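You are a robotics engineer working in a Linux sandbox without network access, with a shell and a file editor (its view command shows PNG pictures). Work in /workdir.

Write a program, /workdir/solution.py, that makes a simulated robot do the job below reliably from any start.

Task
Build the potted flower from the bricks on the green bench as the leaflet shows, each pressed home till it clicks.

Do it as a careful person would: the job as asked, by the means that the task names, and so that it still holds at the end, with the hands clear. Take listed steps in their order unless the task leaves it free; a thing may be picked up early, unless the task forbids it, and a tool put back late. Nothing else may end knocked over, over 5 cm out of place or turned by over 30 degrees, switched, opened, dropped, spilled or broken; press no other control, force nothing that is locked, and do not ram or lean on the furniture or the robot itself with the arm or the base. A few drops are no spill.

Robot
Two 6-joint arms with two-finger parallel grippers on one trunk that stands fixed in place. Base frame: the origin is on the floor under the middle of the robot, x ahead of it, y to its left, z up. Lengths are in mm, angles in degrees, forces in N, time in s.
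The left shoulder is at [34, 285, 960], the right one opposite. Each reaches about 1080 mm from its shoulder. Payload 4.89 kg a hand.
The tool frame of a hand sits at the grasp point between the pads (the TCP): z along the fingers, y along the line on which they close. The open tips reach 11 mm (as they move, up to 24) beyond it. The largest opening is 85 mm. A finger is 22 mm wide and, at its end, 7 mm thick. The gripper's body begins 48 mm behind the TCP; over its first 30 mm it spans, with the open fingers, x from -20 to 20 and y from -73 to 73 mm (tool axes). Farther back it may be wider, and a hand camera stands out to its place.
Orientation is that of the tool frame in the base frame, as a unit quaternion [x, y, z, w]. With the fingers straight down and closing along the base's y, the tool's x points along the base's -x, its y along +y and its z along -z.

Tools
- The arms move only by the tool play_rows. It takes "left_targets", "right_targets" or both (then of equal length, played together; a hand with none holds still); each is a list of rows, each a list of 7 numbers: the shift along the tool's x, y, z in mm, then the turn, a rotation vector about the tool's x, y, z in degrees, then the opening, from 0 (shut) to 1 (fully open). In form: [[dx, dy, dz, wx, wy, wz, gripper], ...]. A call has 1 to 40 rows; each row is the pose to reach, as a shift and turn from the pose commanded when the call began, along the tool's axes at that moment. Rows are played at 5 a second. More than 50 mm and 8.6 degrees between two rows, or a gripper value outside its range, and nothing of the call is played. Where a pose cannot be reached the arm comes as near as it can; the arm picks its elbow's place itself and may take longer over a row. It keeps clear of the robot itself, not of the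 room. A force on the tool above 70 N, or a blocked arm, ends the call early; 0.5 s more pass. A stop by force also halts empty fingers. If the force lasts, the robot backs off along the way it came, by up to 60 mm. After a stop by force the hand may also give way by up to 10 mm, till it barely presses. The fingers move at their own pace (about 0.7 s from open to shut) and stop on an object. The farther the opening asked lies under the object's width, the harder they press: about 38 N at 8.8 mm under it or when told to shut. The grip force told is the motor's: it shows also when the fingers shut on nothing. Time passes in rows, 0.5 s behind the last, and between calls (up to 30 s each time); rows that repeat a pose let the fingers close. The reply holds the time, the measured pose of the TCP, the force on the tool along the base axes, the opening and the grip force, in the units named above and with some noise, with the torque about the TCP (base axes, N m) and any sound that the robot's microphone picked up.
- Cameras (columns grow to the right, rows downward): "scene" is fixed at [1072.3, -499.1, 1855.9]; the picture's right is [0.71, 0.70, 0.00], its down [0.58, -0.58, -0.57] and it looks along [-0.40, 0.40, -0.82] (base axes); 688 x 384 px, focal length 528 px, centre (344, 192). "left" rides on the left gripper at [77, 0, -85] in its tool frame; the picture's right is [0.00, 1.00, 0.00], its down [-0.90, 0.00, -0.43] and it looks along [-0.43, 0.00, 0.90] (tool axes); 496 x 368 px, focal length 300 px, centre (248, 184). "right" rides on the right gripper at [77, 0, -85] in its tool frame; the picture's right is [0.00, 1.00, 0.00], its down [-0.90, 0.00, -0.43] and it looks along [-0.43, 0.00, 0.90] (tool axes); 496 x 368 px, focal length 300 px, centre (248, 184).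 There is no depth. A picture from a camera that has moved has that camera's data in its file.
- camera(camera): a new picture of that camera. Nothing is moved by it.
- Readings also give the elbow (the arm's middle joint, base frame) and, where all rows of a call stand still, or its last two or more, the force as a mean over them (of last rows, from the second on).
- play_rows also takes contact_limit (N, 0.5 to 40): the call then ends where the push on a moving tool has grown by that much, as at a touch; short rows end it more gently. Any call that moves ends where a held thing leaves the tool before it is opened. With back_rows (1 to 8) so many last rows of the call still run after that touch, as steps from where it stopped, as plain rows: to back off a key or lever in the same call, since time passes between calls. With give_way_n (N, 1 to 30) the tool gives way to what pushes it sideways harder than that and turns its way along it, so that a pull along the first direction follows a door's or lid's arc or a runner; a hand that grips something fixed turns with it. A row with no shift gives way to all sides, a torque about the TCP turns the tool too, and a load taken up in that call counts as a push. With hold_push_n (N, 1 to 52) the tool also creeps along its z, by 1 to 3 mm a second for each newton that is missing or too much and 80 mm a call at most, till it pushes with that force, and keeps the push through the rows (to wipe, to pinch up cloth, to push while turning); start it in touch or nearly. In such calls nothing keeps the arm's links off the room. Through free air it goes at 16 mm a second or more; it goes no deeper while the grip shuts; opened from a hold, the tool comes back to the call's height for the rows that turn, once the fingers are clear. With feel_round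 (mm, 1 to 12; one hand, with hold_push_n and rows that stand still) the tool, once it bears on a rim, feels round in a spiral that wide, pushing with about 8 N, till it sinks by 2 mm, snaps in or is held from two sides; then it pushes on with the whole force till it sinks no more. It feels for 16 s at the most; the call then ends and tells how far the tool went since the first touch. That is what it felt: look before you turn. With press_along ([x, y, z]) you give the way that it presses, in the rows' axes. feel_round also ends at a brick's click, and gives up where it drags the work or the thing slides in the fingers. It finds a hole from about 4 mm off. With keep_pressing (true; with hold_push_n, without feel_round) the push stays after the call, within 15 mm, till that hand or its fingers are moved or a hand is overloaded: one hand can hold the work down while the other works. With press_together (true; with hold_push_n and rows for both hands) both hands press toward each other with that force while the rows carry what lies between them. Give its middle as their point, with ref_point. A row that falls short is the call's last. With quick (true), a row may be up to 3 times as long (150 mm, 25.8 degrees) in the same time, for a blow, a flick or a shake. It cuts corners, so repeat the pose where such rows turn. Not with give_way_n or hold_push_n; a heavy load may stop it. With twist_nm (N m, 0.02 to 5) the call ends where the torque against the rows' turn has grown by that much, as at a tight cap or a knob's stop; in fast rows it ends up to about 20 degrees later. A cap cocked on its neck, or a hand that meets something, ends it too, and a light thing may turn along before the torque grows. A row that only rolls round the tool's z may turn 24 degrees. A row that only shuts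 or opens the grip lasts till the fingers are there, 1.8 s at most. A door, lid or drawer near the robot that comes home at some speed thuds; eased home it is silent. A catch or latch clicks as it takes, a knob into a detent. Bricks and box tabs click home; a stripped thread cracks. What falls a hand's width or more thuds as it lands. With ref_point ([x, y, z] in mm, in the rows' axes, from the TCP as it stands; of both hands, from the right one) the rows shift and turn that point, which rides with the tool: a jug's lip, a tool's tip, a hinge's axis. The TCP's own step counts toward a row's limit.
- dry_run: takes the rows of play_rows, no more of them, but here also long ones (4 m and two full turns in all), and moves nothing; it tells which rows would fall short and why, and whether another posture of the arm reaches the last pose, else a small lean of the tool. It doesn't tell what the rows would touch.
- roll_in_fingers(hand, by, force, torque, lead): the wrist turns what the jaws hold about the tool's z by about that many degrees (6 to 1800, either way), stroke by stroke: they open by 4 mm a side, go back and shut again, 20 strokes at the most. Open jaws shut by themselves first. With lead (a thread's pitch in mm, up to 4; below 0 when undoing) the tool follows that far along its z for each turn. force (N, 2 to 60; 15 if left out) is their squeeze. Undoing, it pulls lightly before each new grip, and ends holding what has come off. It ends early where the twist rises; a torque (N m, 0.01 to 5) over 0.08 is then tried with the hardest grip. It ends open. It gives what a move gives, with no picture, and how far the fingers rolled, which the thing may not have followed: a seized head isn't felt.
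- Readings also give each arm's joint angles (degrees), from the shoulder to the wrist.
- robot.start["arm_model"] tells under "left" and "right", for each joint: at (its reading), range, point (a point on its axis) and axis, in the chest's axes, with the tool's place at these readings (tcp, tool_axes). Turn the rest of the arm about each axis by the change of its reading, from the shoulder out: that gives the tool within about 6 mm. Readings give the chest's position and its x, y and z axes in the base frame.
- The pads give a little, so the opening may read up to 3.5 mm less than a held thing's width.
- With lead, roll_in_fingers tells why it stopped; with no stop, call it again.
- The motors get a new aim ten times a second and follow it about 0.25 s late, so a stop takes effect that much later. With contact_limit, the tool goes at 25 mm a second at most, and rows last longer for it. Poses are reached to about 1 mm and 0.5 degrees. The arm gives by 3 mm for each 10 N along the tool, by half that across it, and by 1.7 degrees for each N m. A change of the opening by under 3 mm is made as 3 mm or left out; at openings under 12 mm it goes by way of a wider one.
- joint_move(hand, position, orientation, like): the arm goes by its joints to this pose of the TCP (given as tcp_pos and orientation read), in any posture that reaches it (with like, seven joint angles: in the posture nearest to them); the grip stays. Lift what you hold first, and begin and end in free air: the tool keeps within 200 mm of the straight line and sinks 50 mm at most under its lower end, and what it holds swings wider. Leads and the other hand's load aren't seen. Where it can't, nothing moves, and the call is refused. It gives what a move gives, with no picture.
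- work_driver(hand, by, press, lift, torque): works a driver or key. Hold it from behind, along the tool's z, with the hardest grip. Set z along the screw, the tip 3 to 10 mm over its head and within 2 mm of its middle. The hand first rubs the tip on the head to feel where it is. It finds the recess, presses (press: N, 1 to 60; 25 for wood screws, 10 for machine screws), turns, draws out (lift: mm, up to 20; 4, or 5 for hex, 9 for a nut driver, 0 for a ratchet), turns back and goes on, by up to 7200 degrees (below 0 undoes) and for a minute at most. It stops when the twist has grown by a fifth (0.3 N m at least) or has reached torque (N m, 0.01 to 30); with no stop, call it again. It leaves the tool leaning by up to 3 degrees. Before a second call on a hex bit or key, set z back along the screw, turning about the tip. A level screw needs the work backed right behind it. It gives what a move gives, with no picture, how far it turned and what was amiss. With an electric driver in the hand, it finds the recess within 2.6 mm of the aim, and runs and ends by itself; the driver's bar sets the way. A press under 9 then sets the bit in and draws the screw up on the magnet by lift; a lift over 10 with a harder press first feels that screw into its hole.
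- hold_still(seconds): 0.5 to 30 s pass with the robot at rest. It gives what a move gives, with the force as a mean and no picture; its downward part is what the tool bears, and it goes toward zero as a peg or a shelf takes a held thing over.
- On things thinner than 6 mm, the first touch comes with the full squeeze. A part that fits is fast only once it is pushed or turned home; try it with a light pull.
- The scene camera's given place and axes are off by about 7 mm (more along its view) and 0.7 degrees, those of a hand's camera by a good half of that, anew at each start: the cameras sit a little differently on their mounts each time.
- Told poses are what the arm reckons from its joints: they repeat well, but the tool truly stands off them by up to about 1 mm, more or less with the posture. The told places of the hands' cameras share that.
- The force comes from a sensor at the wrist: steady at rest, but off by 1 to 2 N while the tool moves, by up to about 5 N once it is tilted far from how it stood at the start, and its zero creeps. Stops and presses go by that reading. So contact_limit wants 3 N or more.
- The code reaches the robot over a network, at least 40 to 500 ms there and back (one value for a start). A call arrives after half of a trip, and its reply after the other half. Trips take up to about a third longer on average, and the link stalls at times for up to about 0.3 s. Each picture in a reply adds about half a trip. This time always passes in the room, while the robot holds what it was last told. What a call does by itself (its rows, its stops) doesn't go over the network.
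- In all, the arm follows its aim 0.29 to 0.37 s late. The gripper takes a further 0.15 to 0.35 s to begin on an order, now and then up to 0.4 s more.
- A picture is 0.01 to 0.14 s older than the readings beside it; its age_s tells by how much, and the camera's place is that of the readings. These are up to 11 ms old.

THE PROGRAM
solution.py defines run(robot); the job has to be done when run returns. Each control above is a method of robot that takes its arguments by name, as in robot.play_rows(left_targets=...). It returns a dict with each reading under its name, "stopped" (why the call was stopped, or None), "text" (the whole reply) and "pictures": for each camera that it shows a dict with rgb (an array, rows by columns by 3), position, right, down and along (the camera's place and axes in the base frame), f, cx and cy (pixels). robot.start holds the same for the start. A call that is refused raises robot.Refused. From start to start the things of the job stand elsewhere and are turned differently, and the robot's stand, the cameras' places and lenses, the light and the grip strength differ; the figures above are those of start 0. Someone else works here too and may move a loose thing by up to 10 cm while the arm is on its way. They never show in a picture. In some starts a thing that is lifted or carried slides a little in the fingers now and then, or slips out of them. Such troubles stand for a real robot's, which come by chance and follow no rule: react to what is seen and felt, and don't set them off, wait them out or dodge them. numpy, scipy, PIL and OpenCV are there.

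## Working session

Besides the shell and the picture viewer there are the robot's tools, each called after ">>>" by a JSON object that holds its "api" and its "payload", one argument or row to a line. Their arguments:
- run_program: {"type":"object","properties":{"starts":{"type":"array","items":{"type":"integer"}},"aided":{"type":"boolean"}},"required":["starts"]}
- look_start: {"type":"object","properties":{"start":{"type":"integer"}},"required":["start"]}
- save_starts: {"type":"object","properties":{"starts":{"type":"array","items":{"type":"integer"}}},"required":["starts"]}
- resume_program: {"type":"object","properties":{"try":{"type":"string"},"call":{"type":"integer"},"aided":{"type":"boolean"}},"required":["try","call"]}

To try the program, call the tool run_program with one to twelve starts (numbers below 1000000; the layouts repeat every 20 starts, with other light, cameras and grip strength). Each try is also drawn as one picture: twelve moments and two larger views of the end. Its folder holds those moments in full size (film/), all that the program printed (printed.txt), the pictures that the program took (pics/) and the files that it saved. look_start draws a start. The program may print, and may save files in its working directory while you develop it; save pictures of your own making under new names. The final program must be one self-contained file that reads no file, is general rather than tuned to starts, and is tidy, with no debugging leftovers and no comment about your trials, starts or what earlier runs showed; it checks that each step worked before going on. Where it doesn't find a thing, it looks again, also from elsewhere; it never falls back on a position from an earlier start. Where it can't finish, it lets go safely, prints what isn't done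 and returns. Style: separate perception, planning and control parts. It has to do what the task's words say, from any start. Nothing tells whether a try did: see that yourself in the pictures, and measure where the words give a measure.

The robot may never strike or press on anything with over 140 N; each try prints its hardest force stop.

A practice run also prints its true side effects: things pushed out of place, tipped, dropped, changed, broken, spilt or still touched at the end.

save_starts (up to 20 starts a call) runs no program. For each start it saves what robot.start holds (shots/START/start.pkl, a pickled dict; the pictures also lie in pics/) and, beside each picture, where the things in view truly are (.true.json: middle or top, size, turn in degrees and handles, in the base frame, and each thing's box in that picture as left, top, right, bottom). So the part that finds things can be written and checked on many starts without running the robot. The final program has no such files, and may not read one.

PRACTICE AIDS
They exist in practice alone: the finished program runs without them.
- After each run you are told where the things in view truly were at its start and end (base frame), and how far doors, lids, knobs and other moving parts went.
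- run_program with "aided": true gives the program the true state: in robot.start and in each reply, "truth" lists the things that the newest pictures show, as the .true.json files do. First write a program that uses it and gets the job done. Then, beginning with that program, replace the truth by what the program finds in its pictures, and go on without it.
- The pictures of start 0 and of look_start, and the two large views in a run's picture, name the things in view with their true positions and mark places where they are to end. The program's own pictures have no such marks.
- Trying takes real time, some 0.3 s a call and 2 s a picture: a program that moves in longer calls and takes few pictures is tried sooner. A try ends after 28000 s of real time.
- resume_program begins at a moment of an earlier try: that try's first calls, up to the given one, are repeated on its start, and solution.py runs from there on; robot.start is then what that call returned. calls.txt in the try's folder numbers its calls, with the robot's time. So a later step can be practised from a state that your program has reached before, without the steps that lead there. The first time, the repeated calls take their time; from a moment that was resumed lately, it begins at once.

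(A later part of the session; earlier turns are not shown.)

View /tmp/m.png

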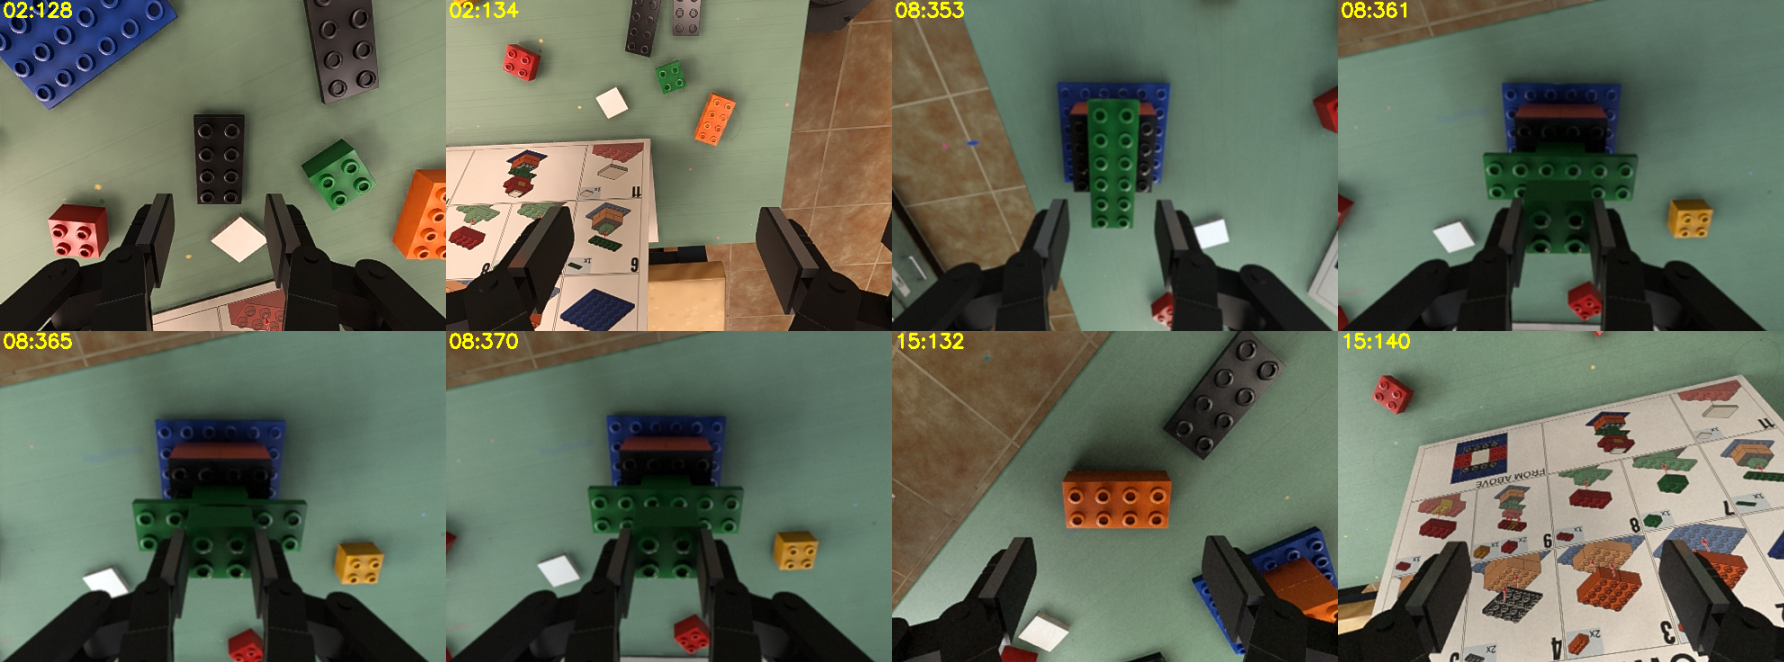

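>>> {"api": "run_program", "payload": {
  "starts": [81001,82303,83605,84907,86209,87513,88817,90119,91402,92708,94012,95316]
}}

```text
start 81001: the program ran to its end; ended at 930 s after 470 calls; force stops 0; side effects: none; picture: runs/033_start81001/film.png
truly, at the start (base frame, mm): blue base plate middle [606.0, -26.0, 745.0], turned 2.0 degrees; orange two-by-four brick middle [661.0, 191.0, 752.0], turned -63.0 degrees; orange two-by-four brick middle [366.0, 16.0, 752.0], turned 173.0 degrees; orange two-by-four brick middle [481.0, 131.0, 752.0], turned -134.0 degrees; orange two-by-four brick middle [451.0, 31.0, 752.0], turned -90.0 degrees; black two-by-four building plate middle [855.0, 61.0, 745.0], turned -2.0 degrees; black two-by-four building plate middle [506.0, 235.0, 745.0], turned -52.0 degrees; green two-by-two brick middle [472.0, -39.0, 752.0], turned 49.0 degrees; green two-by-six building plate middle [341.0, 132.0, 745.0], turned 117.0 degrees; green two-by-two brick middle [723.0, 103.0, 752.0], turned 172.0 degrees; red two-by-four brick middle [782.0, 256.0, 752.0], turned -52.0 degrees; yellow two-by-two brick middle [728.0, 31.0, 752.0], turned 146.0 degrees; red two-by-two brick middle [671.0, 93.0, 752.0], turned -83.0 degrees; red two-by-two brick middle [874.0, 206.0, 752.0], turned 27.0 degrees; red two-by-four brick middle [949.0, 231.0, 752.0], turned 49.0 degrees; white two-by-two building tile middle [696.0, -54.0, 743.0], turned -62.0 degrees
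truly, at the end (base frame, mm): blue base plate middle [603.0, -28.0, 745.0], turned 2.0 degrees; orange two-by-four brick middle [603.0, -12.0, 758.0], turned 2.0 degrees; orange two-by-four brick middle [619.0, -27.0, 777.0], turned 92.0 degrees; orange two-by-four brick middle [604.0, -44.0, 758.0], turned -178.0 degrees; orange two-by-four brick middle [587.0, -28.0, 777.0], turned -88.0 degrees; black two-by-four building plate middle [603.0, -12.0, 790.0], turned 2.0 degrees; black two-by-four building plate middle [604.0, -44.0, 790.0], turned 2.0 degrees; green two-by-two brick middle [603.0, -28.0, 803.0], turned 2.0 degrees; green two-by-six building plate middle [603.0, -28.0, 816.0], turned 2.0 degrees; green two-by-two brick middle [603.0, -28.0, 829.0], turned -178.0 degrees; red two-by-four brick middle [604.0, -28.0, 886.0], turned -178.0 degrees; yellow two-by-two brick middle [604.0, -28.0, 867.0], turned -178.0 degrees; red two-by-two brick middle [636.0, -26.0, 867.0], turned -88.0 degrees; red two-by-two brick middle [572.0, -29.0, 867.0], turned 2.0 degrees; red two-by-four brick middle [604.0, -28.0, 848.0], turned 2.0 degrees; white two-by-two building tile middle [604.0, -28.0, 897.0], turned -88.0 degrees
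469 The potted flower is built.
1 notes, 470 calls, 75 pics, cpu 68s, real 1106s, rss 215MB

start 82303: the program ran to its end; ended at 980 s after 493 calls; force stops 0; side effects: none; picture: runs/033_start82303/film.png
truly, at the start (base frame, mm): blue base plate middle [472.0, -33.0, 745.0], turned -87.0 degrees; orange two-by-four brick middle [370.0, 157.0, 752.0], turned -15.0 degrees; orange two-by-four brick middle [440.0, -151.0, 752.0], turned -158.0 degrees; orange two-by-four brick middle [812.0, -124.0, 752.0], turned 142.0 degrees; orange two-by-four brick middle [328.0, -100.0, 752.0], turned -87.0 degrees; black two-by-four building plate middle [883.0, 68.0, 745.0], turned -154.0 degrees; black two-by-four building plate middle [684.0, -84.0, 745.0], turned -167.0 degrees; green two-by-two brick middle [235.0, -2.0, 752.0], turned -89.0 degrees; green two-by-six building plate middle [361.0, 27.0, 745.0], turned 62.0 degrees; green two-by-two brick middle [549.0, 88.0, 752.0], turned 29.0 degrees; red two-by-four brick middle [583.0, -106.0, 752.0], turned 72.0 degrees; yellow two-by-two brick middle [648.0, 108.0, 752.0], turned 17.0 degrees; red two-by-two brick middle [241.0, -92.0, 752.0], turned -53.0 degrees; red two-by-two brick middle [487.0, 108.0, 752.0], turned 138.0 degrees; red two-by-four brick middle [788.0, -33.0, 752.0], turned -88.0 degrees; white two-by-two building tile middle [625.0, -17.0, 743.0], turned 136.0 degrees
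truly, at the end (base frame, mm): blue base plate middle [475.0, -34.0, 745.0], turned -86.0 degrees; orange two-by-four brick middle [491.0, -33.0, 777.0], turned -86.0 degrees; orange two-by-four brick middle [476.0, -50.0, 758.0], turned -176.0 degrees; orange two-by-four brick middle [474.0, -18.0, 758.0], turned -176.0 degrees; orange two-by-four brick middle [459.0, -35.0, 777.0], turned -86.0 degrees; black two-by-four building plate middle [474.0, -18.0, 790.0], turned -176.0 degrees; black two-by-four building plate middle [476.0, -50.0, 790.0], turned -176.0 degrees; green two-by-two brick middle [475.0, -34.0, 829.0], turned -86.0 degrees; green two-by-six building plate middle [475.0, -34.0, 816.0], turned 4.0 degrees; green two-by-two brick middle [475.0, -34.0, 803.0], turned 4.0 degrees; red two-by-four brick middle [475.0, -34.0, 848.0], turned 4.0 degrees; yellow two-by-two brick middle [475.0, -34.0, 867.0], turned 4.0 degrees; red two-by-two brick middle [507.0, -32.0, 867.0], turned -86.0 degrees; red two-by-two brick middle [443.0, -36.0, 867.0], turned 94.0 degrees; red two-by-four brick middle [475.0, -34.0, 886.0], turned -176.0 degrees; white two-by-two building tile middle [475.0, -34.0, 897.0], turned 94.0 degrees
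334 Trouble: the right arm was stopped in row 5 (right hand): the held thing left the tool.
335 The green 2x2 brick has slipped out of the fingers.
492 The potted flower is built.
3 notes, 493 calls, 83 pics, cpu 76s, real 1305s, rss 216MB

start 83605: the program ran to its end; ended at 1100 s after 523 calls; force stops 0; side effects: none; picture: runs/033_start83605/film.png
truly, at the start (base frame, mm): blue base plate middle [643.0, -93.0, 745.0], turned 73.0 degrees; orange two-by-four brick middle [641.0, 204.0, 752.0], turned 7.0 degrees; orange two-by-four brick middle [572.0, 20.0, 752.0], turned 40.0 degrees; orange two-by-four brick middle [858.0, -97.0, 752.0], turned 86.0 degrees; orange two-by-four brick middle [527.0, 207.0, 752.0], turned 1.0 degrees; black two-by-four building plate middle [762.0, -99.0, 745.0], turned -110.0 degrees; black two-by-four building plate middle [412.0, 148.0, 745.0], turned 51.0 degrees; green two-by-two brick middle [794.0, 111.0, 752.0], turned 21.0 degrees; green two-by-six building plate middle [616.0, 133.0, 745.0], turned -14.0 degrees; green two-by-two brick middle [951.0, -99.0, 752.0], turned 110.0 degrees; red two-by-four brick middle [855.0, -14.0, 752.0], turned 177.0 degrees; yellow two-by-two brick middle [483.0, 55.0, 752.0], turned -82.0 degrees; red two-by-two brick middle [408.0, 15.0, 752.0], turned 121.0 degrees; red two-by-two brick middle [723.0, 68.0, 752.0], turned -21.0 degrees; red two-by-four brick middle [918.0, 126.0, 752.0], turned 102.0 degrees; white two-by-two building tile middle [1003.0, 63.0, 743.0], turned 138.0 degrees
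truly, at the end (base frame, mm): blue base plate middle [644.0, -95.0, 745.0], turned 74.0 degrees; orange two-by-four brick middle [640.0, -110.0, 777.0], turned -16.0 degrees; orange two-by-four brick middle [659.0, -99.0, 758.0], turned 74.0 degrees; orange two-by-four brick middle [648.0, -79.0, 777.0], turned -16.0 degrees; black two-by-four building plate middle [659.0, -99.0, 790.0], turned -106.0 degrees; black two-by-four building plate middle [629.0, -91.0, 790.0], turned -106.0 degrees; green two-by-two brick middle [644.0, -95.0, 829.0], turned -16.0 degrees; green two-by-six building plate middle [644.0, -95.0, 816.0], turned 74.0 degrees; green two-by-two brick middle [644.0, -95.0, 803.0], turned 164.0 degrees; red two-by-four brick middle [644.0, -95.0, 848.0], turned -106.0 degrees; yellow two-by-two brick middle [644.0, -95.0, 867.0], turned -106.0 degrees; red two-by-two brick middle [636.0, -125.0, 867.0], turned 164.0 degrees; red two-by-two brick middle [653.0, -64.0, 867.0], turned -16.0 degrees; red two-by-four brick middle [644.0, -95.0, 886.0], turned 74.0 degrees; white two-by-two building tile middle [644.0, -95.0, 897.0], turned -106.0 degrees
233 Trouble: the black 2x4 plate has slid in the fingers.
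279 Trouble: the black 2x4 plate has slid in the fingers.
522 The potted flower is built.
3 notes, 523 calls, 92 pics, cpu 89s, real 1502s, rss 216MB

start 84907: the program ran to its end; ended at 887 s after 451 calls; force stops 0; side effects: none; picture: runs/033_start84907/film.png
truly, at the start (base frame, mm): blue base plate middle [584.0, -98.0, 745.0], turned -89.0 degrees; orange two-by-four brick middle [668.0, 64.0, 752.0], turned 85.0 degrees; orange two-by-four brick middle [416.0, -63.0, 752.0], turned 170.0 degrees; orange two-by-four brick middle [698.0, -84.0, 752.0], turned -150.0 degrees; orange two-by-four brick middle [334.0, 28.0, 752.0], turned 117.0 degrees; black two-by-four building plate middle [481.0, 13.0, 745.0], turned -87.0 degrees; black two-by-four building plate middle [396.0, -143.0, 745.0], turned 131.0 degrees; green two-by-two brick middle [420.0, -6.0, 752.0], turned 160.0 degrees; green two-by-six building plate middle [533.0, 147.0, 745.0], turned -171.0 degrees; green two-by-two brick middle [492.0, -164.0, 752.0], turned -141.0 degrees; red two-by-four brick middle [959.0, -115.0, 752.0], turned 12.0 degrees; yellow two-by-two brick middle [296.0, 109.0, 752.0], turned 136.0 degrees; red two-by-two brick middle [402.0, 99.0, 752.0], turned -27.0 degrees; red two-by-two brick middle [917.0, 90.0, 752.0], turned 69.0 degrees; red two-by-four brick middle [779.0, -61.0, 752.0], turned 87.0 degrees; white two-by-two building tile middle [608.0, 22.0, 743.0], turned 38.0 degrees
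truly, at the end (base frame, mm): blue base plate middle [586.0, -96.0, 745.0], turned -89.0 degrees; orange two-by-four brick middle [570.0, -96.0, 777.0], turned 91.0 degrees; orange two-by-four brick middle [602.0, -96.0, 777.0], turned 91.0 degrees; orange two-by-four brick middle [586.0, -112.0, 758.0], turned -179.0 degrees; orange two-by-four brick middle [586.0, -80.0, 758.0], turned -179.0 degrees; black two-by-four building plate middle [586.0, -80.0, 790.0], turned 1.0 degrees; black two-by-four building plate middle [586.0, -112.0, 790.0], turned -179.0 degrees; green two-by-two brick middle [586.0, -96.0, 829.0], turned 91.0 degrees; green two-by-six building plate middle [586.0, -96.0, 816.0], turned -179.0 degrees; green two-by-two brick middle [586.0, -96.0, 803.0], turned -179.0 degrees; red two-by-four brick middle [586.0, -96.0, 848.0], turned 1.0 degrees; yellow two-by-two brick middle [587.0, -96.0, 867.0], turned 91.0 degrees; red two-by-two brick middle [555.0, -97.0, 867.0], turned -89.0 degrees; red two-by-two brick middle [619.0, -95.0, 867.0], turned 1.0 degrees; red two-by-four brick middle [587.0, -96.0, 886.0], turned 1.0 degrees; white two-by-two building tile middle [587.0, -96.0, 897.0], turned 1.0 degrees
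450 The potted flower is built.
1 notes, 451 calls, 84 pics, cpu 88s, real 1147s, rss 218MB

start 86209: the program ran to its end; ended at 810 s after 404 calls; force stops 0; side effects: none; picture: runs/033_start86209/film.png
truly, at the start (base frame, mm): blue base plate middle [484.0, -6.0, 745.0], turned 92.0 degrees; orange two-by-four brick middle [771.0, 136.0, 752.0], turned 179.0 degrees; orange two-by-four brick middle [341.0, 200.0, 752.0], turned -31.0 degrees; orange two-by-four brick middle [767.0, 41.0, 752.0], turned 89.0 degrees; orange two-by-four brick middle [371.0, -22.0, 752.0], turned 167.0 degrees; black two-by-four building plate middle [677.0, 93.0, 745.0], turned -61.0 degrees; black two-by-four building plate middle [692.0, 4.0, 745.0], turned -14.0 degrees; green two-by-two brick middle [457.0, 105.0, 752.0], turned -121.0 degrees; green two-by-six building plate middle [357.0, 122.0, 745.0], turned -7.0 degrees; green two-by-two brick middle [788.0, -105.0, 752.0], turned 144.0 degrees; red two-by-four brick middle [864.0, -39.0, 752.0], turned -147.0 degrees; yellow two-by-two brick middle [660.0, -75.0, 752.0], turned -96.0 degrees; red two-by-two brick middle [292.0, -1.0, 752.0], turned -56.0 degrees; red two-by-two brick middle [540.0, 106.0, 752.0], turned 121.0 degrees; red two-by-four brick middle [887.0, 160.0, 752.0], turned -52.0 degrees; white two-by-two building tile middle [597.0, -107.0, 743.0], turned 74.0 degrees
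truly, at the end (base frame, mm): blue base plate middle [484.0, -7.0, 745.0], turned 90.0 degrees; orange two-by-four brick middle [484.0, -23.0, 758.0], turned 180.0 degrees; orange two-by-four brick middle [484.0, 9.0, 758.0], turned 0.0 degrees; orange two-by-four brick middle [468.0, -7.0, 777.0], turned 90.0 degrees; orange two-by-four brick middle [500.0, -7.0, 777.0], turned 90.0 degrees; black two-by-four building plate middle [484.0, -23.0, 790.0], turned 0.0 degrees; black two-by-four building plate middle [484.0, 9.0, 790.0], turned 0.0 degrees; green two-by-two brick middle [484.0, -7.0, 803.0], turned -90.0 degrees; green two-by-six building plate middle [484.0, -7.0, 816.0], turned 0.0 degrees; green two-by-two brick middle [484.0, -7.0, 829.0], turned -180.0 degrees; red two-by-four brick middle [484.0, -7.0, 848.0], turned -180.0 degrees; yellow two-by-two brick middle [485.0, -7.0, 867.0], turned -90.0 degrees; red two-by-two brick middle [517.0, -7.0, 867.0], turned -90.0 degrees; red two-by-two brick middle [453.0, -7.0, 867.0], turned 90.0 degrees; red two-by-four brick middle [485.0, -7.0, 886.0], turned 0.0 degrees; white two-by-two building tile middle [485.0, -7.0, 897.0], turned 0.0 degrees
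403 The potted flower is built.
1 notes, 404 calls, 66 pics, cpu 60s, real 999s, rss 214MB

start 87513: the program ran to its end; ended at 1390 s after 705 calls; force stops 0; side effects: none; picture: runs/033_start87513/film.png
truly, at the start (base frame, mm): blue base plate middle [775.0, -49.0, 745.0], turned 12.0 degrees; orange two-by-four brick middle [836.0, 85.0, 752.0], turned 157.0 degrees; orange two-by-four brick middle [625.0, -168.0, 752.0], turned 20.0 degrees; orange two-by-four brick middle [837.0, -164.0, 752.0], turned -12.0 degrees; orange two-by-four brick middle [433.0, 149.0, 752.0], turned 82.0 degrees; black two-by-four building plate middle [1030.0, -165.0, 745.0], turned -161.0 degrees; black two-by-four building plate middle [585.0, -88.0, 745.0], turned 83.0 degrees; green two-by-two brick middle [649.0, 93.0, 752.0], turned 4.0 degrees; green two-by-six building plate middle [556.0, 71.0, 745.0], turned -52.0 degrees; green two-by-two brick middle [713.0, -152.0, 752.0], turned -28.0 degrees; red two-by-four brick middle [975.0, 121.0, 752.0], turned 178.0 degrees; yellow two-by-two brick middle [518.0, -204.0, 752.0], turned 100.0 degrees; red two-by-two brick middle [482.0, -123.0, 752.0], turned -40.0 degrees; red two-by-two brick middle [657.0, -8.0, 752.0], turned -42.0 degrees; red two-by-four brick middle [940.0, 33.0, 752.0], turned -175.0 degrees; white two-by-two building tile middle [709.0, 99.0, 743.0], turned 127.0 degrees
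truly, at the end (base frame, mm): blue base plate middle [778.0, -49.0, 745.0], turned 15.0 degrees; orange two-by-four brick middle [774.0, -34.0, 758.0], turned -165.0 degrees; orange two-by-four brick middle [782.0, -65.0, 758.0], turned 15.0 degrees; orange two-by-four brick middle [762.0, -53.0, 777.0], turned 105.0 degrees; orange two-by-four brick middle [793.0, -45.0, 777.0], turned 105.0 degrees; black two-by-four building plate middle [774.0, -34.0, 790.0], turned -165.0 degrees; black two-by-four building plate middle [782.0, -65.0, 790.0], turned -165.0 degrees; green two-by-two brick middle [778.0, -49.0, 803.0], turned 15.0 degrees; green two-by-six building plate middle [778.0, -49.0, 816.0], turned -165.0 degrees; green two-by-two brick middle [778.0, -49.0, 829.0], turned -75.0 degrees; red two-by-four brick middle [778.0, -49.0, 886.0], turned -165.0 degrees; yellow two-by-two brick middle [778.0, -49.0, 867.0], turned 105.0 degrees; red two-by-two brick middle [809.0, -41.0, 867.0], turned -76.0 degrees; red two-by-two brick middle [747.0, -58.0, 867.0], turned -75.0 degrees; red two-by-four brick middle [778.0, -49.0, 848.0], turned -165.0 degrees; white two-by-two building tile middle [778.0, -49.0, 897.0], turned 105.0 degrees
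262 Trouble: the black 2x4 plate has slid in the fingers.
307 Trouble: the black 2x4 plate has slid in the fingers.
376 Trouble: the black 2x4 plate has slid in the fingers.
704 The potted flower is built.
5 notes, 705 calls, 126 pics, cpu 85s, real 2046s, rss 212MB

start 88817: the program ran to its end; ended at 1651 s after 745 calls; force stops 0; side effects: none; picture: runs/033_start88817/film.png
truly, at the start (base frame, mm): blue base plate middle [629.0, -96.0, 745.0], turned 175.0 degrees; orange two-by-four brick middle [769.0, -136.0, 752.0], turned -33.0 degrees; orange two-by-four brick middle [523.0, -52.0, 752.0], turned 94.0 degrees; orange two-by-four brick middle [634.0, -208.0, 752.0], turned 167.0 degrees; orange two-by-four brick middle [367.0, -196.0, 752.0], turned -141.0 degrees; black two-by-four building plate middle [664.0, 25.0, 745.0], turned 107.0 degrees; black two-by-four building plate middle [476.0, -152.0, 745.0], turned -114.0 degrees; green two-by-two brick middle [339.0, 54.0, 752.0], turned 98.0 degrees; green two-by-six building plate middle [373.0, -32.0, 745.0], turned -41.0 degrees; green two-by-two brick middle [802.0, -204.0, 752.0], turned 104.0 degrees; red two-by-four brick middle [845.0, -34.0, 752.0], turned 168.0 degrees; yellow two-by-two brick middle [593.0, 120.0, 752.0], turned 5.0 degrees; red two-by-two brick middle [450.0, 112.0, 752.0], turned -87.0 degrees; red two-by-two brick middle [936.0, -127.0, 752.0], turned -53.0 degrees; red two-by-four brick middle [743.0, -52.0, 752.0], turned 103.0 degrees; white two-by-two building tile middle [522.0, 68.0, 743.0], turned -41.0 degrees
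truly, at the end (base frame, mm): blue base plate middle [644.0, -125.0, 745.0], turned 172.0 degrees; orange two-by-four brick middle [628.0, -123.0, 777.0], turned 82.0 degrees; orange two-by-four brick middle [646.0, -109.0, 758.0], turned 172.0 degrees; orange two-by-four brick middle [660.0, -127.0, 777.0], turned -98.0 degrees; orange two-by-four brick middle [642.0, -141.0, 758.0], turned 172.0 degrees; black two-by-four building plate middle [642.0, -141.0, 790.0], turned 172.0 degrees; green two-by-two brick middle [644.0, -125.0, 829.0], turned 82.0 degrees; green two-by-six building plate middle [644.0, -125.0, 816.0], turned 172.0 degrees; green two-by-two brick middle [644.0, -125.0, 803.0], turned 82.0 degrees; red two-by-four brick middle [644.0, -125.0, 848.0], turned 172.0 degrees; yellow two-by-two brick middle [644.0, -125.0, 867.0], turned -8.0 degrees; red two-by-two brick middle [676.0, -129.0, 867.0], turned 172.0 degrees; red two-by-two brick middle [613.0, -121.0, 867.0], turned -98.0 degrees; red two-by-four brick middle [645.0, -125.0, 886.0], turned -8.0 degrees; white two-by-two building tile middle [645.0, -125.0, 897.0], turned -98.0 degrees
176 Trouble: the orange 2x4 brick has slid in the fingers.
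609 Trouble: the green 2x2 brick stands too high.
744 The potted flower is built.
3 notes, 745 calls, 128 pics, cpu 94s, real 2508s, rss 213MB

start 90119: the program ran to its end; ended at 991 s after 469 calls; force stops 0; side effects: none; picture: runs/033_start90119/film.png
truly, at the start (base frame, mm): blue base plate middle [704.0, 116.0, 745.0], turned 180.0 degrees; orange two-by-four brick middle [927.0, 319.0, 752.0], turned -163.0 degrees; orange two-by-four brick middle [356.0, -29.0, 752.0], turned -29.0 degrees; orange two-by-four brick middle [664.0, 228.0, 752.0], turned 13.0 degrees; orange two-by-four brick middle [392.0, 79.0, 752.0], turned -143.0 degrees; black two-by-four building plate middle [578.0, 198.0, 745.0], turned 25.0 degrees; black two-by-four building plate middle [666.0, -3.0, 745.0], turned 135.0 degrees; green two-by-two brick middle [558.0, 73.0, 752.0], turned 152.0 degrees; green two-by-six building plate middle [396.0, 188.0, 745.0], turned -99.0 degrees; green two-by-two brick middle [575.0, -34.0, 752.0], turned 57.0 degrees; red two-by-four brick middle [880.0, 48.0, 752.0], turned 27.0 degrees; yellow two-by-two brick middle [488.0, -19.0, 752.0], turned 28.0 degrees; red two-by-two brick middle [473.0, 91.0, 752.0], turned -177.0 degrees; red two-by-two brick middle [767.0, 31.0, 752.0], turned -75.0 degrees; red two-by-four brick middle [840.0, -48.0, 752.0], turned 108.0 degrees; white two-by-two building tile middle [833.0, 153.0, 743.0], turned -78.0 degrees
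truly, at the end (base frame, mm): blue base plate middle [707.0, 110.0, 745.0], turned 177.0 degrees; orange two-by-four brick middle [723.0, 109.0, 777.0], turned 87.0 degrees; orange two-by-four brick middle [708.0, 126.0, 758.0], turned -3.0 degrees; orange two-by-four brick middle [691.0, 111.0, 777.0], turned 87.0 degrees; orange two-by-four brick middle [706.0, 94.0, 758.0], turned 177.0 degrees; black two-by-four building plate middle [708.0, 126.0, 790.0], turned -3.0 degrees; black two-by-four building plate middle [706.0, 94.0, 790.0], turned 177.0 degrees; green two-by-two brick middle [707.0, 110.0, 829.0], turned 178.0 degrees; green two-by-six building plate middle [707.0, 110.0, 816.0], turned 177.0 degrees; green two-by-two brick middle [707.0, 110.0, 803.0], turned 87.0 degrees; red two-by-four brick middle [707.0, 110.0, 848.0], turned -2.0 degrees; yellow two-by-two brick middle [708.0, 110.0, 867.0], turned -2.0 degrees; red two-by-two brick middle [676.0, 111.0, 867.0], turned 88.0 degrees; red two-by-two brick middle [740.0, 109.0, 867.0], turned 178.0 degrees; red two-by-four brick middle [708.0, 110.0, 886.0], turned 178.0 degrees; white two-by-two building tile middle [708.0, 110.0, 897.0], turned -92.0 degrees
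245 Trouble: the right arm was stopped in row 5 (right hand): the held thing left the tool.
246 The green 2x2 brick has slipped out of the fingers.
467 The potted flower is built.
3 notes, 469 calls, 70 pics, cpu 64s, real 1220s, rss 203MB

start 91402: the program ran to its end; ended at 1167 s after 520 calls; force stops 0; side effects: none; picture: runs/033_start91402/film.png
truly, at the start (base frame, mm): blue base plate middle [627.0, 77.0, 745.0], turned -82.0 degrees; orange two-by-four brick middle [953.0, 219.0, 752.0], turned 71.0 degrees; orange two-by-four brick middle [421.0, -34.0, 752.0], turned -176.0 degrees; orange two-by-four brick middle [786.0, 39.0, 752.0], turned -49.0 degrees; orange two-by-four brick middle [779.0, -55.0, 752.0], turned -38.0 degrees; black two-by-four building plate middle [779.0, 217.0, 745.0], turned 73.0 degrees; black two-by-four building plate middle [588.0, 205.0, 745.0], turned -114.0 degrees; green two-by-two brick middle [519.0, 242.0, 752.0], turned -75.0 degrees; green two-by-six building plate middle [537.0, -12.0, 745.0], turned -93.0 degrees; green two-by-two brick middle [974.0, 134.0, 752.0], turned 12.0 degrees; red two-by-four brick middle [888.0, 68.0, 752.0], turned 166.0 degrees; yellow two-by-two brick middle [742.0, 129.0, 752.0], turned 111.0 degrees; red two-by-two brick middle [440.0, 112.0, 752.0], turned -73.0 degrees; red two-by-two brick middle [702.0, 212.0, 752.0], turned -30.0 degrees; red two-by-four brick middle [1050.0, -38.0, 752.0], turned -159.0 degrees; white two-by-two building tile middle [908.0, 128.0, 743.0], turned -86.0 degrees
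truly, at the end (base frame, mm): blue base plate middle [624.0, 76.0, 745.0], turned -81.0 degrees; orange two-by-four brick middle [640.0, 78.0, 777.0], turned 99.0 degrees; orange two-by-four brick middle [627.0, 60.0, 758.0], turned -171.0 degrees; orange two-by-four brick middle [622.0, 92.0, 758.0], turned 9.0 degrees; black two-by-four building plate middle [627.0, 60.0, 790.0], turned -171.0 degrees; green two-by-two brick middle [625.0, 76.0, 803.0], turned -81.0 degrees; green two-by-six building plate middle [625.0, 76.0, 816.0], turned -171.0 degrees; green two-by-two brick middle [625.0, 76.0, 829.0], turned 99.0 degrees; red two-by-four brick middle [625.0, 76.0, 848.0], turned -171.0 degrees; red two-by-two brick middle [657.0, 81.0, 867.0], turned -81.0 degrees; red two-by-two brick middle [593.0, 71.0, 867.0], turned -81.0 degrees; red two-by-four brick middle [625.0, 76.0, 886.0], turned 9.0 degrees; white two-by-two building tile middle [625.0, 76.0, 897.0], turned 99.0 degrees
89 The white 2x2 tile has slipped out of the fingers.
327 Trouble: the right arm was stopped in row 7 (right hand): the held thing left the tool.
328 The green 2x2 brick has slipped out of the fingers.
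519 The potted flower is built.
5 notes, 520 calls, 95 pics, cpu 81s, real 1496s, rss 214MB

start 92708: the program ran to its end; ended at 1059 s after 522 calls; force stops 0; side effects: none; picture: runs/033_start92708/film.png
truly, at the start (base frame, mm): blue base plate middle [516.0, -150.0, 745.0], turned -100.0 degrees; orange two-by-four brick middle [578.0, -38.0, 752.0], turned 175.0 degrees; orange two-by-four brick middle [270.0, 95.0, 752.0], turned -143.0 degrees; orange two-by-four brick middle [733.0, -22.0, 752.0], turned 135.0 degrees; orange two-by-four brick middle [253.0, -162.0, 752.0], turned 129.0 degrees; black two-by-four building plate middle [630.0, -126.0, 745.0], turned -3.0 degrees; black two-by-four building plate middle [289.0, -45.0, 745.0], turned 5.0 degrees; green two-by-two brick middle [454.0, 54.0, 752.0], turned 179.0 degrees; green two-by-six building plate middle [344.0, 60.0, 745.0], turned -94.0 degrees; green two-by-two brick middle [333.0, -114.0, 752.0], turned 42.0 degrees; red two-by-four brick middle [768.0, -119.0, 752.0], turned -141.0 degrees; yellow two-by-two brick middle [409.0, -54.0, 752.0], turned 172.0 degrees; red two-by-two brick middle [547.0, 66.0, 752.0], turned 24.0 degrees; red two-by-two brick middle [848.0, 22.0, 752.0], turned -100.0 degrees; red two-by-four brick middle [933.0, -30.0, 752.0], turned -150.0 degrees; white two-by-two building tile middle [648.0, -70.0, 743.0], turned 10.0 degrees
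truly, at the end (base frame, mm): blue base plate middle [518.0, -158.0, 745.0], turned -101.0 degrees; orange two-by-four brick middle [503.0, -155.0, 777.0], turned -101.0 degrees; orange two-by-four brick middle [515.0, -174.0, 758.0], turned 169.0 degrees; orange two-by-four brick middle [534.0, -161.0, 777.0], turned 79.0 degrees; orange two-by-four brick middle [521.0, -142.0, 758.0], turned 169.0 degrees; black two-by-four building plate middle [521.0, -142.0, 790.0], turned -11.0 degrees; black two-by-four building plate middle [515.0, -174.0, 790.0], turned -11.0 degrees; green two-by-two brick middle [519.0, -158.0, 829.0], turned 169.0 degrees; green two-by-six building plate middle [518.0, -158.0, 816.0], turned 169.0 degrees; green two-by-two brick middle [518.0, -158.0, 803.0], turned -11.0 degrees; red two-by-four brick middle [519.0, -158.0, 886.0], turned 169.0 degrees; yellow two-by-two brick middle [519.0, -158.0, 867.0], turned 169.0 degrees; red two-by-two brick middle [487.0, -152.0, 867.0], turned -11.0 degrees; red two-by-two brick middle [550.0, -164.0, 867.0], turned -101.0 degrees; red two-by-four brick middle [519.0, -158.0, 848.0], turned 169.0 degrees; white two-by-two building tile middle [519.0, -158.0, 897.0], turned -11.0 degrees
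101 Trouble: the red 2x2 brick is not as it was.
153 Trouble: the right arm was stopped in row 6 (right hand): the held thing left the tool.
154 The orange 2x4 brick has slipped out of the fingers.
521 The potted flower is built.
4 notes, 522 calls, 99 pics, cpu 100s, real 1415s, rss 218MB

start 94012: the program ran to its end; ended at 1057 s after 496 calls; force stops 0; side effects: none; picture: runs/033_start94012/film.png
truly, at the start (base frame, mm): blue base plate middle [500.0, 46.0, 745.0], turned -53.0 degrees; orange two-by-four brick middle [536.0, -98.0, 752.0], turned -160.0 degrees; orange two-by-four brick middle [348.0, 83.0, 752.0], turned -21.0 degrees; orange two-by-four brick middle [889.0, 171.0, 752.0], turned -100.0 degrees; orange two-by-four brick middle [319.0, 2.0, 752.0], turned -178.0 degrees; black two-by-four building plate middle [866.0, 62.0, 745.0], turned -57.0 degrees; black two-by-four building plate middle [574.0, 167.0, 745.0], turned 78.0 degrees; green two-by-two brick middle [394.0, -37.0, 752.0], turned -9.0 degrees; green two-by-six building plate middle [614.0, -69.0, 745.0], turned -95.0 degrees; green two-by-two brick middle [842.0, -156.0, 752.0], turned 75.0 degrees; red two-by-four brick middle [661.0, 64.0, 752.0], turned 36.0 degrees; yellow two-by-two brick middle [427.0, -127.0, 752.0], turned 34.0 degrees; red two-by-two brick middle [536.0, -155.0, 752.0], turned -178.0 degrees; red two-by-two brick middle [712.0, 155.0, 752.0], turned -85.0 degrees; red two-by-four brick middle [717.0, -122.0, 752.0], turned -154.0 degrees; white two-by-two building tile middle [799.0, 112.0, 743.0], turned 60.0 degrees
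truly, at the end (base frame, mm): blue base plate middle [501.0, 41.0, 745.0], turned -54.0 degrees; orange two-by-four brick middle [510.0, 28.0, 758.0], turned -144.0 degrees; orange two-by-four brick middle [514.0, 50.0, 777.0], turned -54.0 degrees; orange two-by-four brick middle [488.0, 31.0, 777.0], turned 126.0 degrees; black two-by-four building plate middle [510.0, 28.0, 790.0], turned 36.0 degrees; black two-by-four building plate middle [491.0, 54.0, 790.0], turned 36.0 degrees; green two-by-two brick middle [501.0, 41.0, 803.0], turned -54.0 degrees; green two-by-six building plate middle [501.0, 41.0, 816.0], turned -144.0 degrees; green two-by-two brick middle [501.0, 41.0, 829.0], turned 126.0 degrees; red two-by-four brick middle [501.0, 41.0, 886.0], turned 36.0 degrees; yellow two-by-two brick middle [501.0, 41.0, 867.0], turned 36.0 degrees; red two-by-two brick middle [475.0, 22.0, 867.0], turned -144.0 degrees; red two-by-two brick middle [527.0, 60.0, 867.0], turned -54.0 degrees; red two-by-four brick middle [501.0, 41.0, 848.0], turned -144.0 degrees; white two-by-two building tile middle [501.0, 41.0, 897.0], turned 36.0 degrees
495 The potted flower is built.
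1 notes, 496 calls, 78 pics, cpu 67s, real 1263s, rss 216MB

start 95316: the program ran to its end; ended at 1007 s after 480 calls; force stops 0; side effects: none; picture: runs/033_start95316/film.png
truly, at the start (base frame, mm): blue base plate middle [651.0, -64.0, 745.0], turned -65.0 degrees; orange two-by-four brick middle [619.0, 163.0, 752.0], turned 139.0 degrees; orange two-by-four brick middle [338.0, -46.0, 752.0], turned -154.0 degrees; orange two-by-four brick middle [938.0, -84.0, 752.0], turned -17.0 degrees; orange two-by-four brick middle [462.0, -24.0, 752.0], turned 57.0 degrees; black two-by-four building plate middle [536.0, 116.0, 745.0], turned 115.0 degrees; black two-by-four building plate middle [452.0, -122.0, 745.0], turned -129.0 degrees; green two-by-two brick middle [296.0, -125.0, 752.0], turned 67.0 degrees; green two-by-six building plate middle [323.0, 217.0, 745.0], turned 138.0 degrees; green two-by-two brick middle [613.0, 37.0, 752.0], turned -114.0 degrees; red two-by-four brick middle [815.0, -141.0, 752.0], turned 76.0 degrees; yellow two-by-two brick middle [404.0, 149.0, 752.0], turned -14.0 degrees; red two-by-two brick middle [349.0, 90.0, 752.0], turned -67.0 degrees; red two-by-two brick middle [753.0, -10.0, 752.0], turned 107.0 degrees; red two-by-four brick middle [772.0, 140.0, 752.0], turned 8.0 degrees; white two-by-two building tile middle [849.0, 110.0, 743.0], turned 1.0 degrees
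truly, at the end (base frame, mm): blue base plate middle [652.0, -63.0, 745.0], turned -65.0 degrees; orange two-by-four brick middle [645.0, -48.0, 758.0], turned -155.0 degrees; orange two-by-four brick middle [638.0, -70.0, 777.0], turned -65.0 degrees; orange two-by-four brick middle [667.0, -56.0, 777.0], turned -65.0 degrees; orange two-by-four brick middle [659.0, -77.0, 758.0], turned 25.0 degrees; black two-by-four building plate middle [659.0, -77.0, 790.0], turned -155.0 degrees; green two-by-two brick middle [652.0, -63.0, 803.0], turned 25.0 degrees; green two-by-six building plate middle [652.0, -63.0, 816.0], turned 25.0 degrees; green two-by-two brick middle [652.0, -63.0, 829.0], turned -155.0 degrees; red two-by-four brick middle [653.0, -63.0, 886.0], turned 25.0 degrees; yellow two-by-two brick middle [653.0, -63.0, 867.0], turned -65.0 degrees; red two-by-two brick middle [624.0, -76.0, 867.0], turned -65.0 degrees; red two-by-two brick middle [682.0, -49.0, 867.0], turned 25.0 degrees; red two-by-four brick middle [653.0, -63.0, 848.0], turned 25.0 degrees; white two-by-two building tile middle [653.0, -63.0, 897.0], turned 25.0 degrees
225 Trouble: the black 2x4 plate has slid in the fingers.
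478 The potted flower is built.
2 notes, 480 calls, 83 pics, cpu 67s, real 1237s, rss 214MB
```

```bash
cd /workdir; ls; ls runs | tail -30; cat dev/final.sh; wc -l src/*; diff -r src src_bak_1240 && echo same
```

```text
dev
pics
runs
shots
solution.py
src
src_bak_0100
src_bak_0400
src_bak_0650
src_bak_0920
src_bak_1000
src_bak_1115
src_bak_1240
start0
031_start70011
031_start70013
031_start70017
031_start70019
031_start9320
031_start9322
032_start20004
032_start31008
032_start442014
032_start50002
032_start50010
032_start50011
032_start50018
032_start60006
032_start60016
032_start70012
032_start70015
032_start9340
033_start81001
033_start82303
033_start83605
033_start84907
033_start86209
033_start87513
033_start88817
033_start90119
033_start91402
033_start92708
033_start94012
033_start95316
#!/bin/bash
cd /workdir; cat src/a_model.py src/b_see.py src/b_see2.py src/b_see3.py src/c_plan.py src/d_control.py src/e_job.py | grep -v '# DEBUG' > ${1:-solution.py}; python3 -c "import ast;ast.parse(open('${1:-solution.py}').read())"; wc -l ${1:-solution.py}
   311 src/a_model.py
   420 src/b_see.py
    56 src/b_see2.py
   536 src/b_see3.py
   535 src/c_plan.py
   125 src/d_control.py
   551 src/e_job.py
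  2534 total
same
```

```bash
cd /workdir; cat runs/033_start87513/printed.txt | head -80; echo ------; cat runs/033_start88817/printed.txt | head -60; echo -----; cat runs/033_start83605/printed.txt | head -60
```

```text
262 Trouble: the black 2x4 plate has slid in the fingers.
307 Trouble: the black 2x4 plate has slid in the fingers.
376 Trouble: the black 2x4 plate has slid in the fingers.
704 The potted flower is built.
5 notes, 705 calls, 126 pics, cpu 85s, real 2046s, rss 212MB
------
176 Trouble: the orange 2x4 brick has slid in the fingers.
609 Trouble: the green 2x2 brick stands too high.
744 The potted flower is built.
3 notes, 745 calls, 128 pics, cpu 94s, real 2508s, rss 213MB
-----
233 Trouble: the black 2x4 plate has slid in the fingers.
279 Trouble: the black 2x4 plate has slid in the fingers.
522 The potted flower is built.
3 notes, 523 calls, 92 pics, cpu 89s, real 1502s, rss 216MB
```

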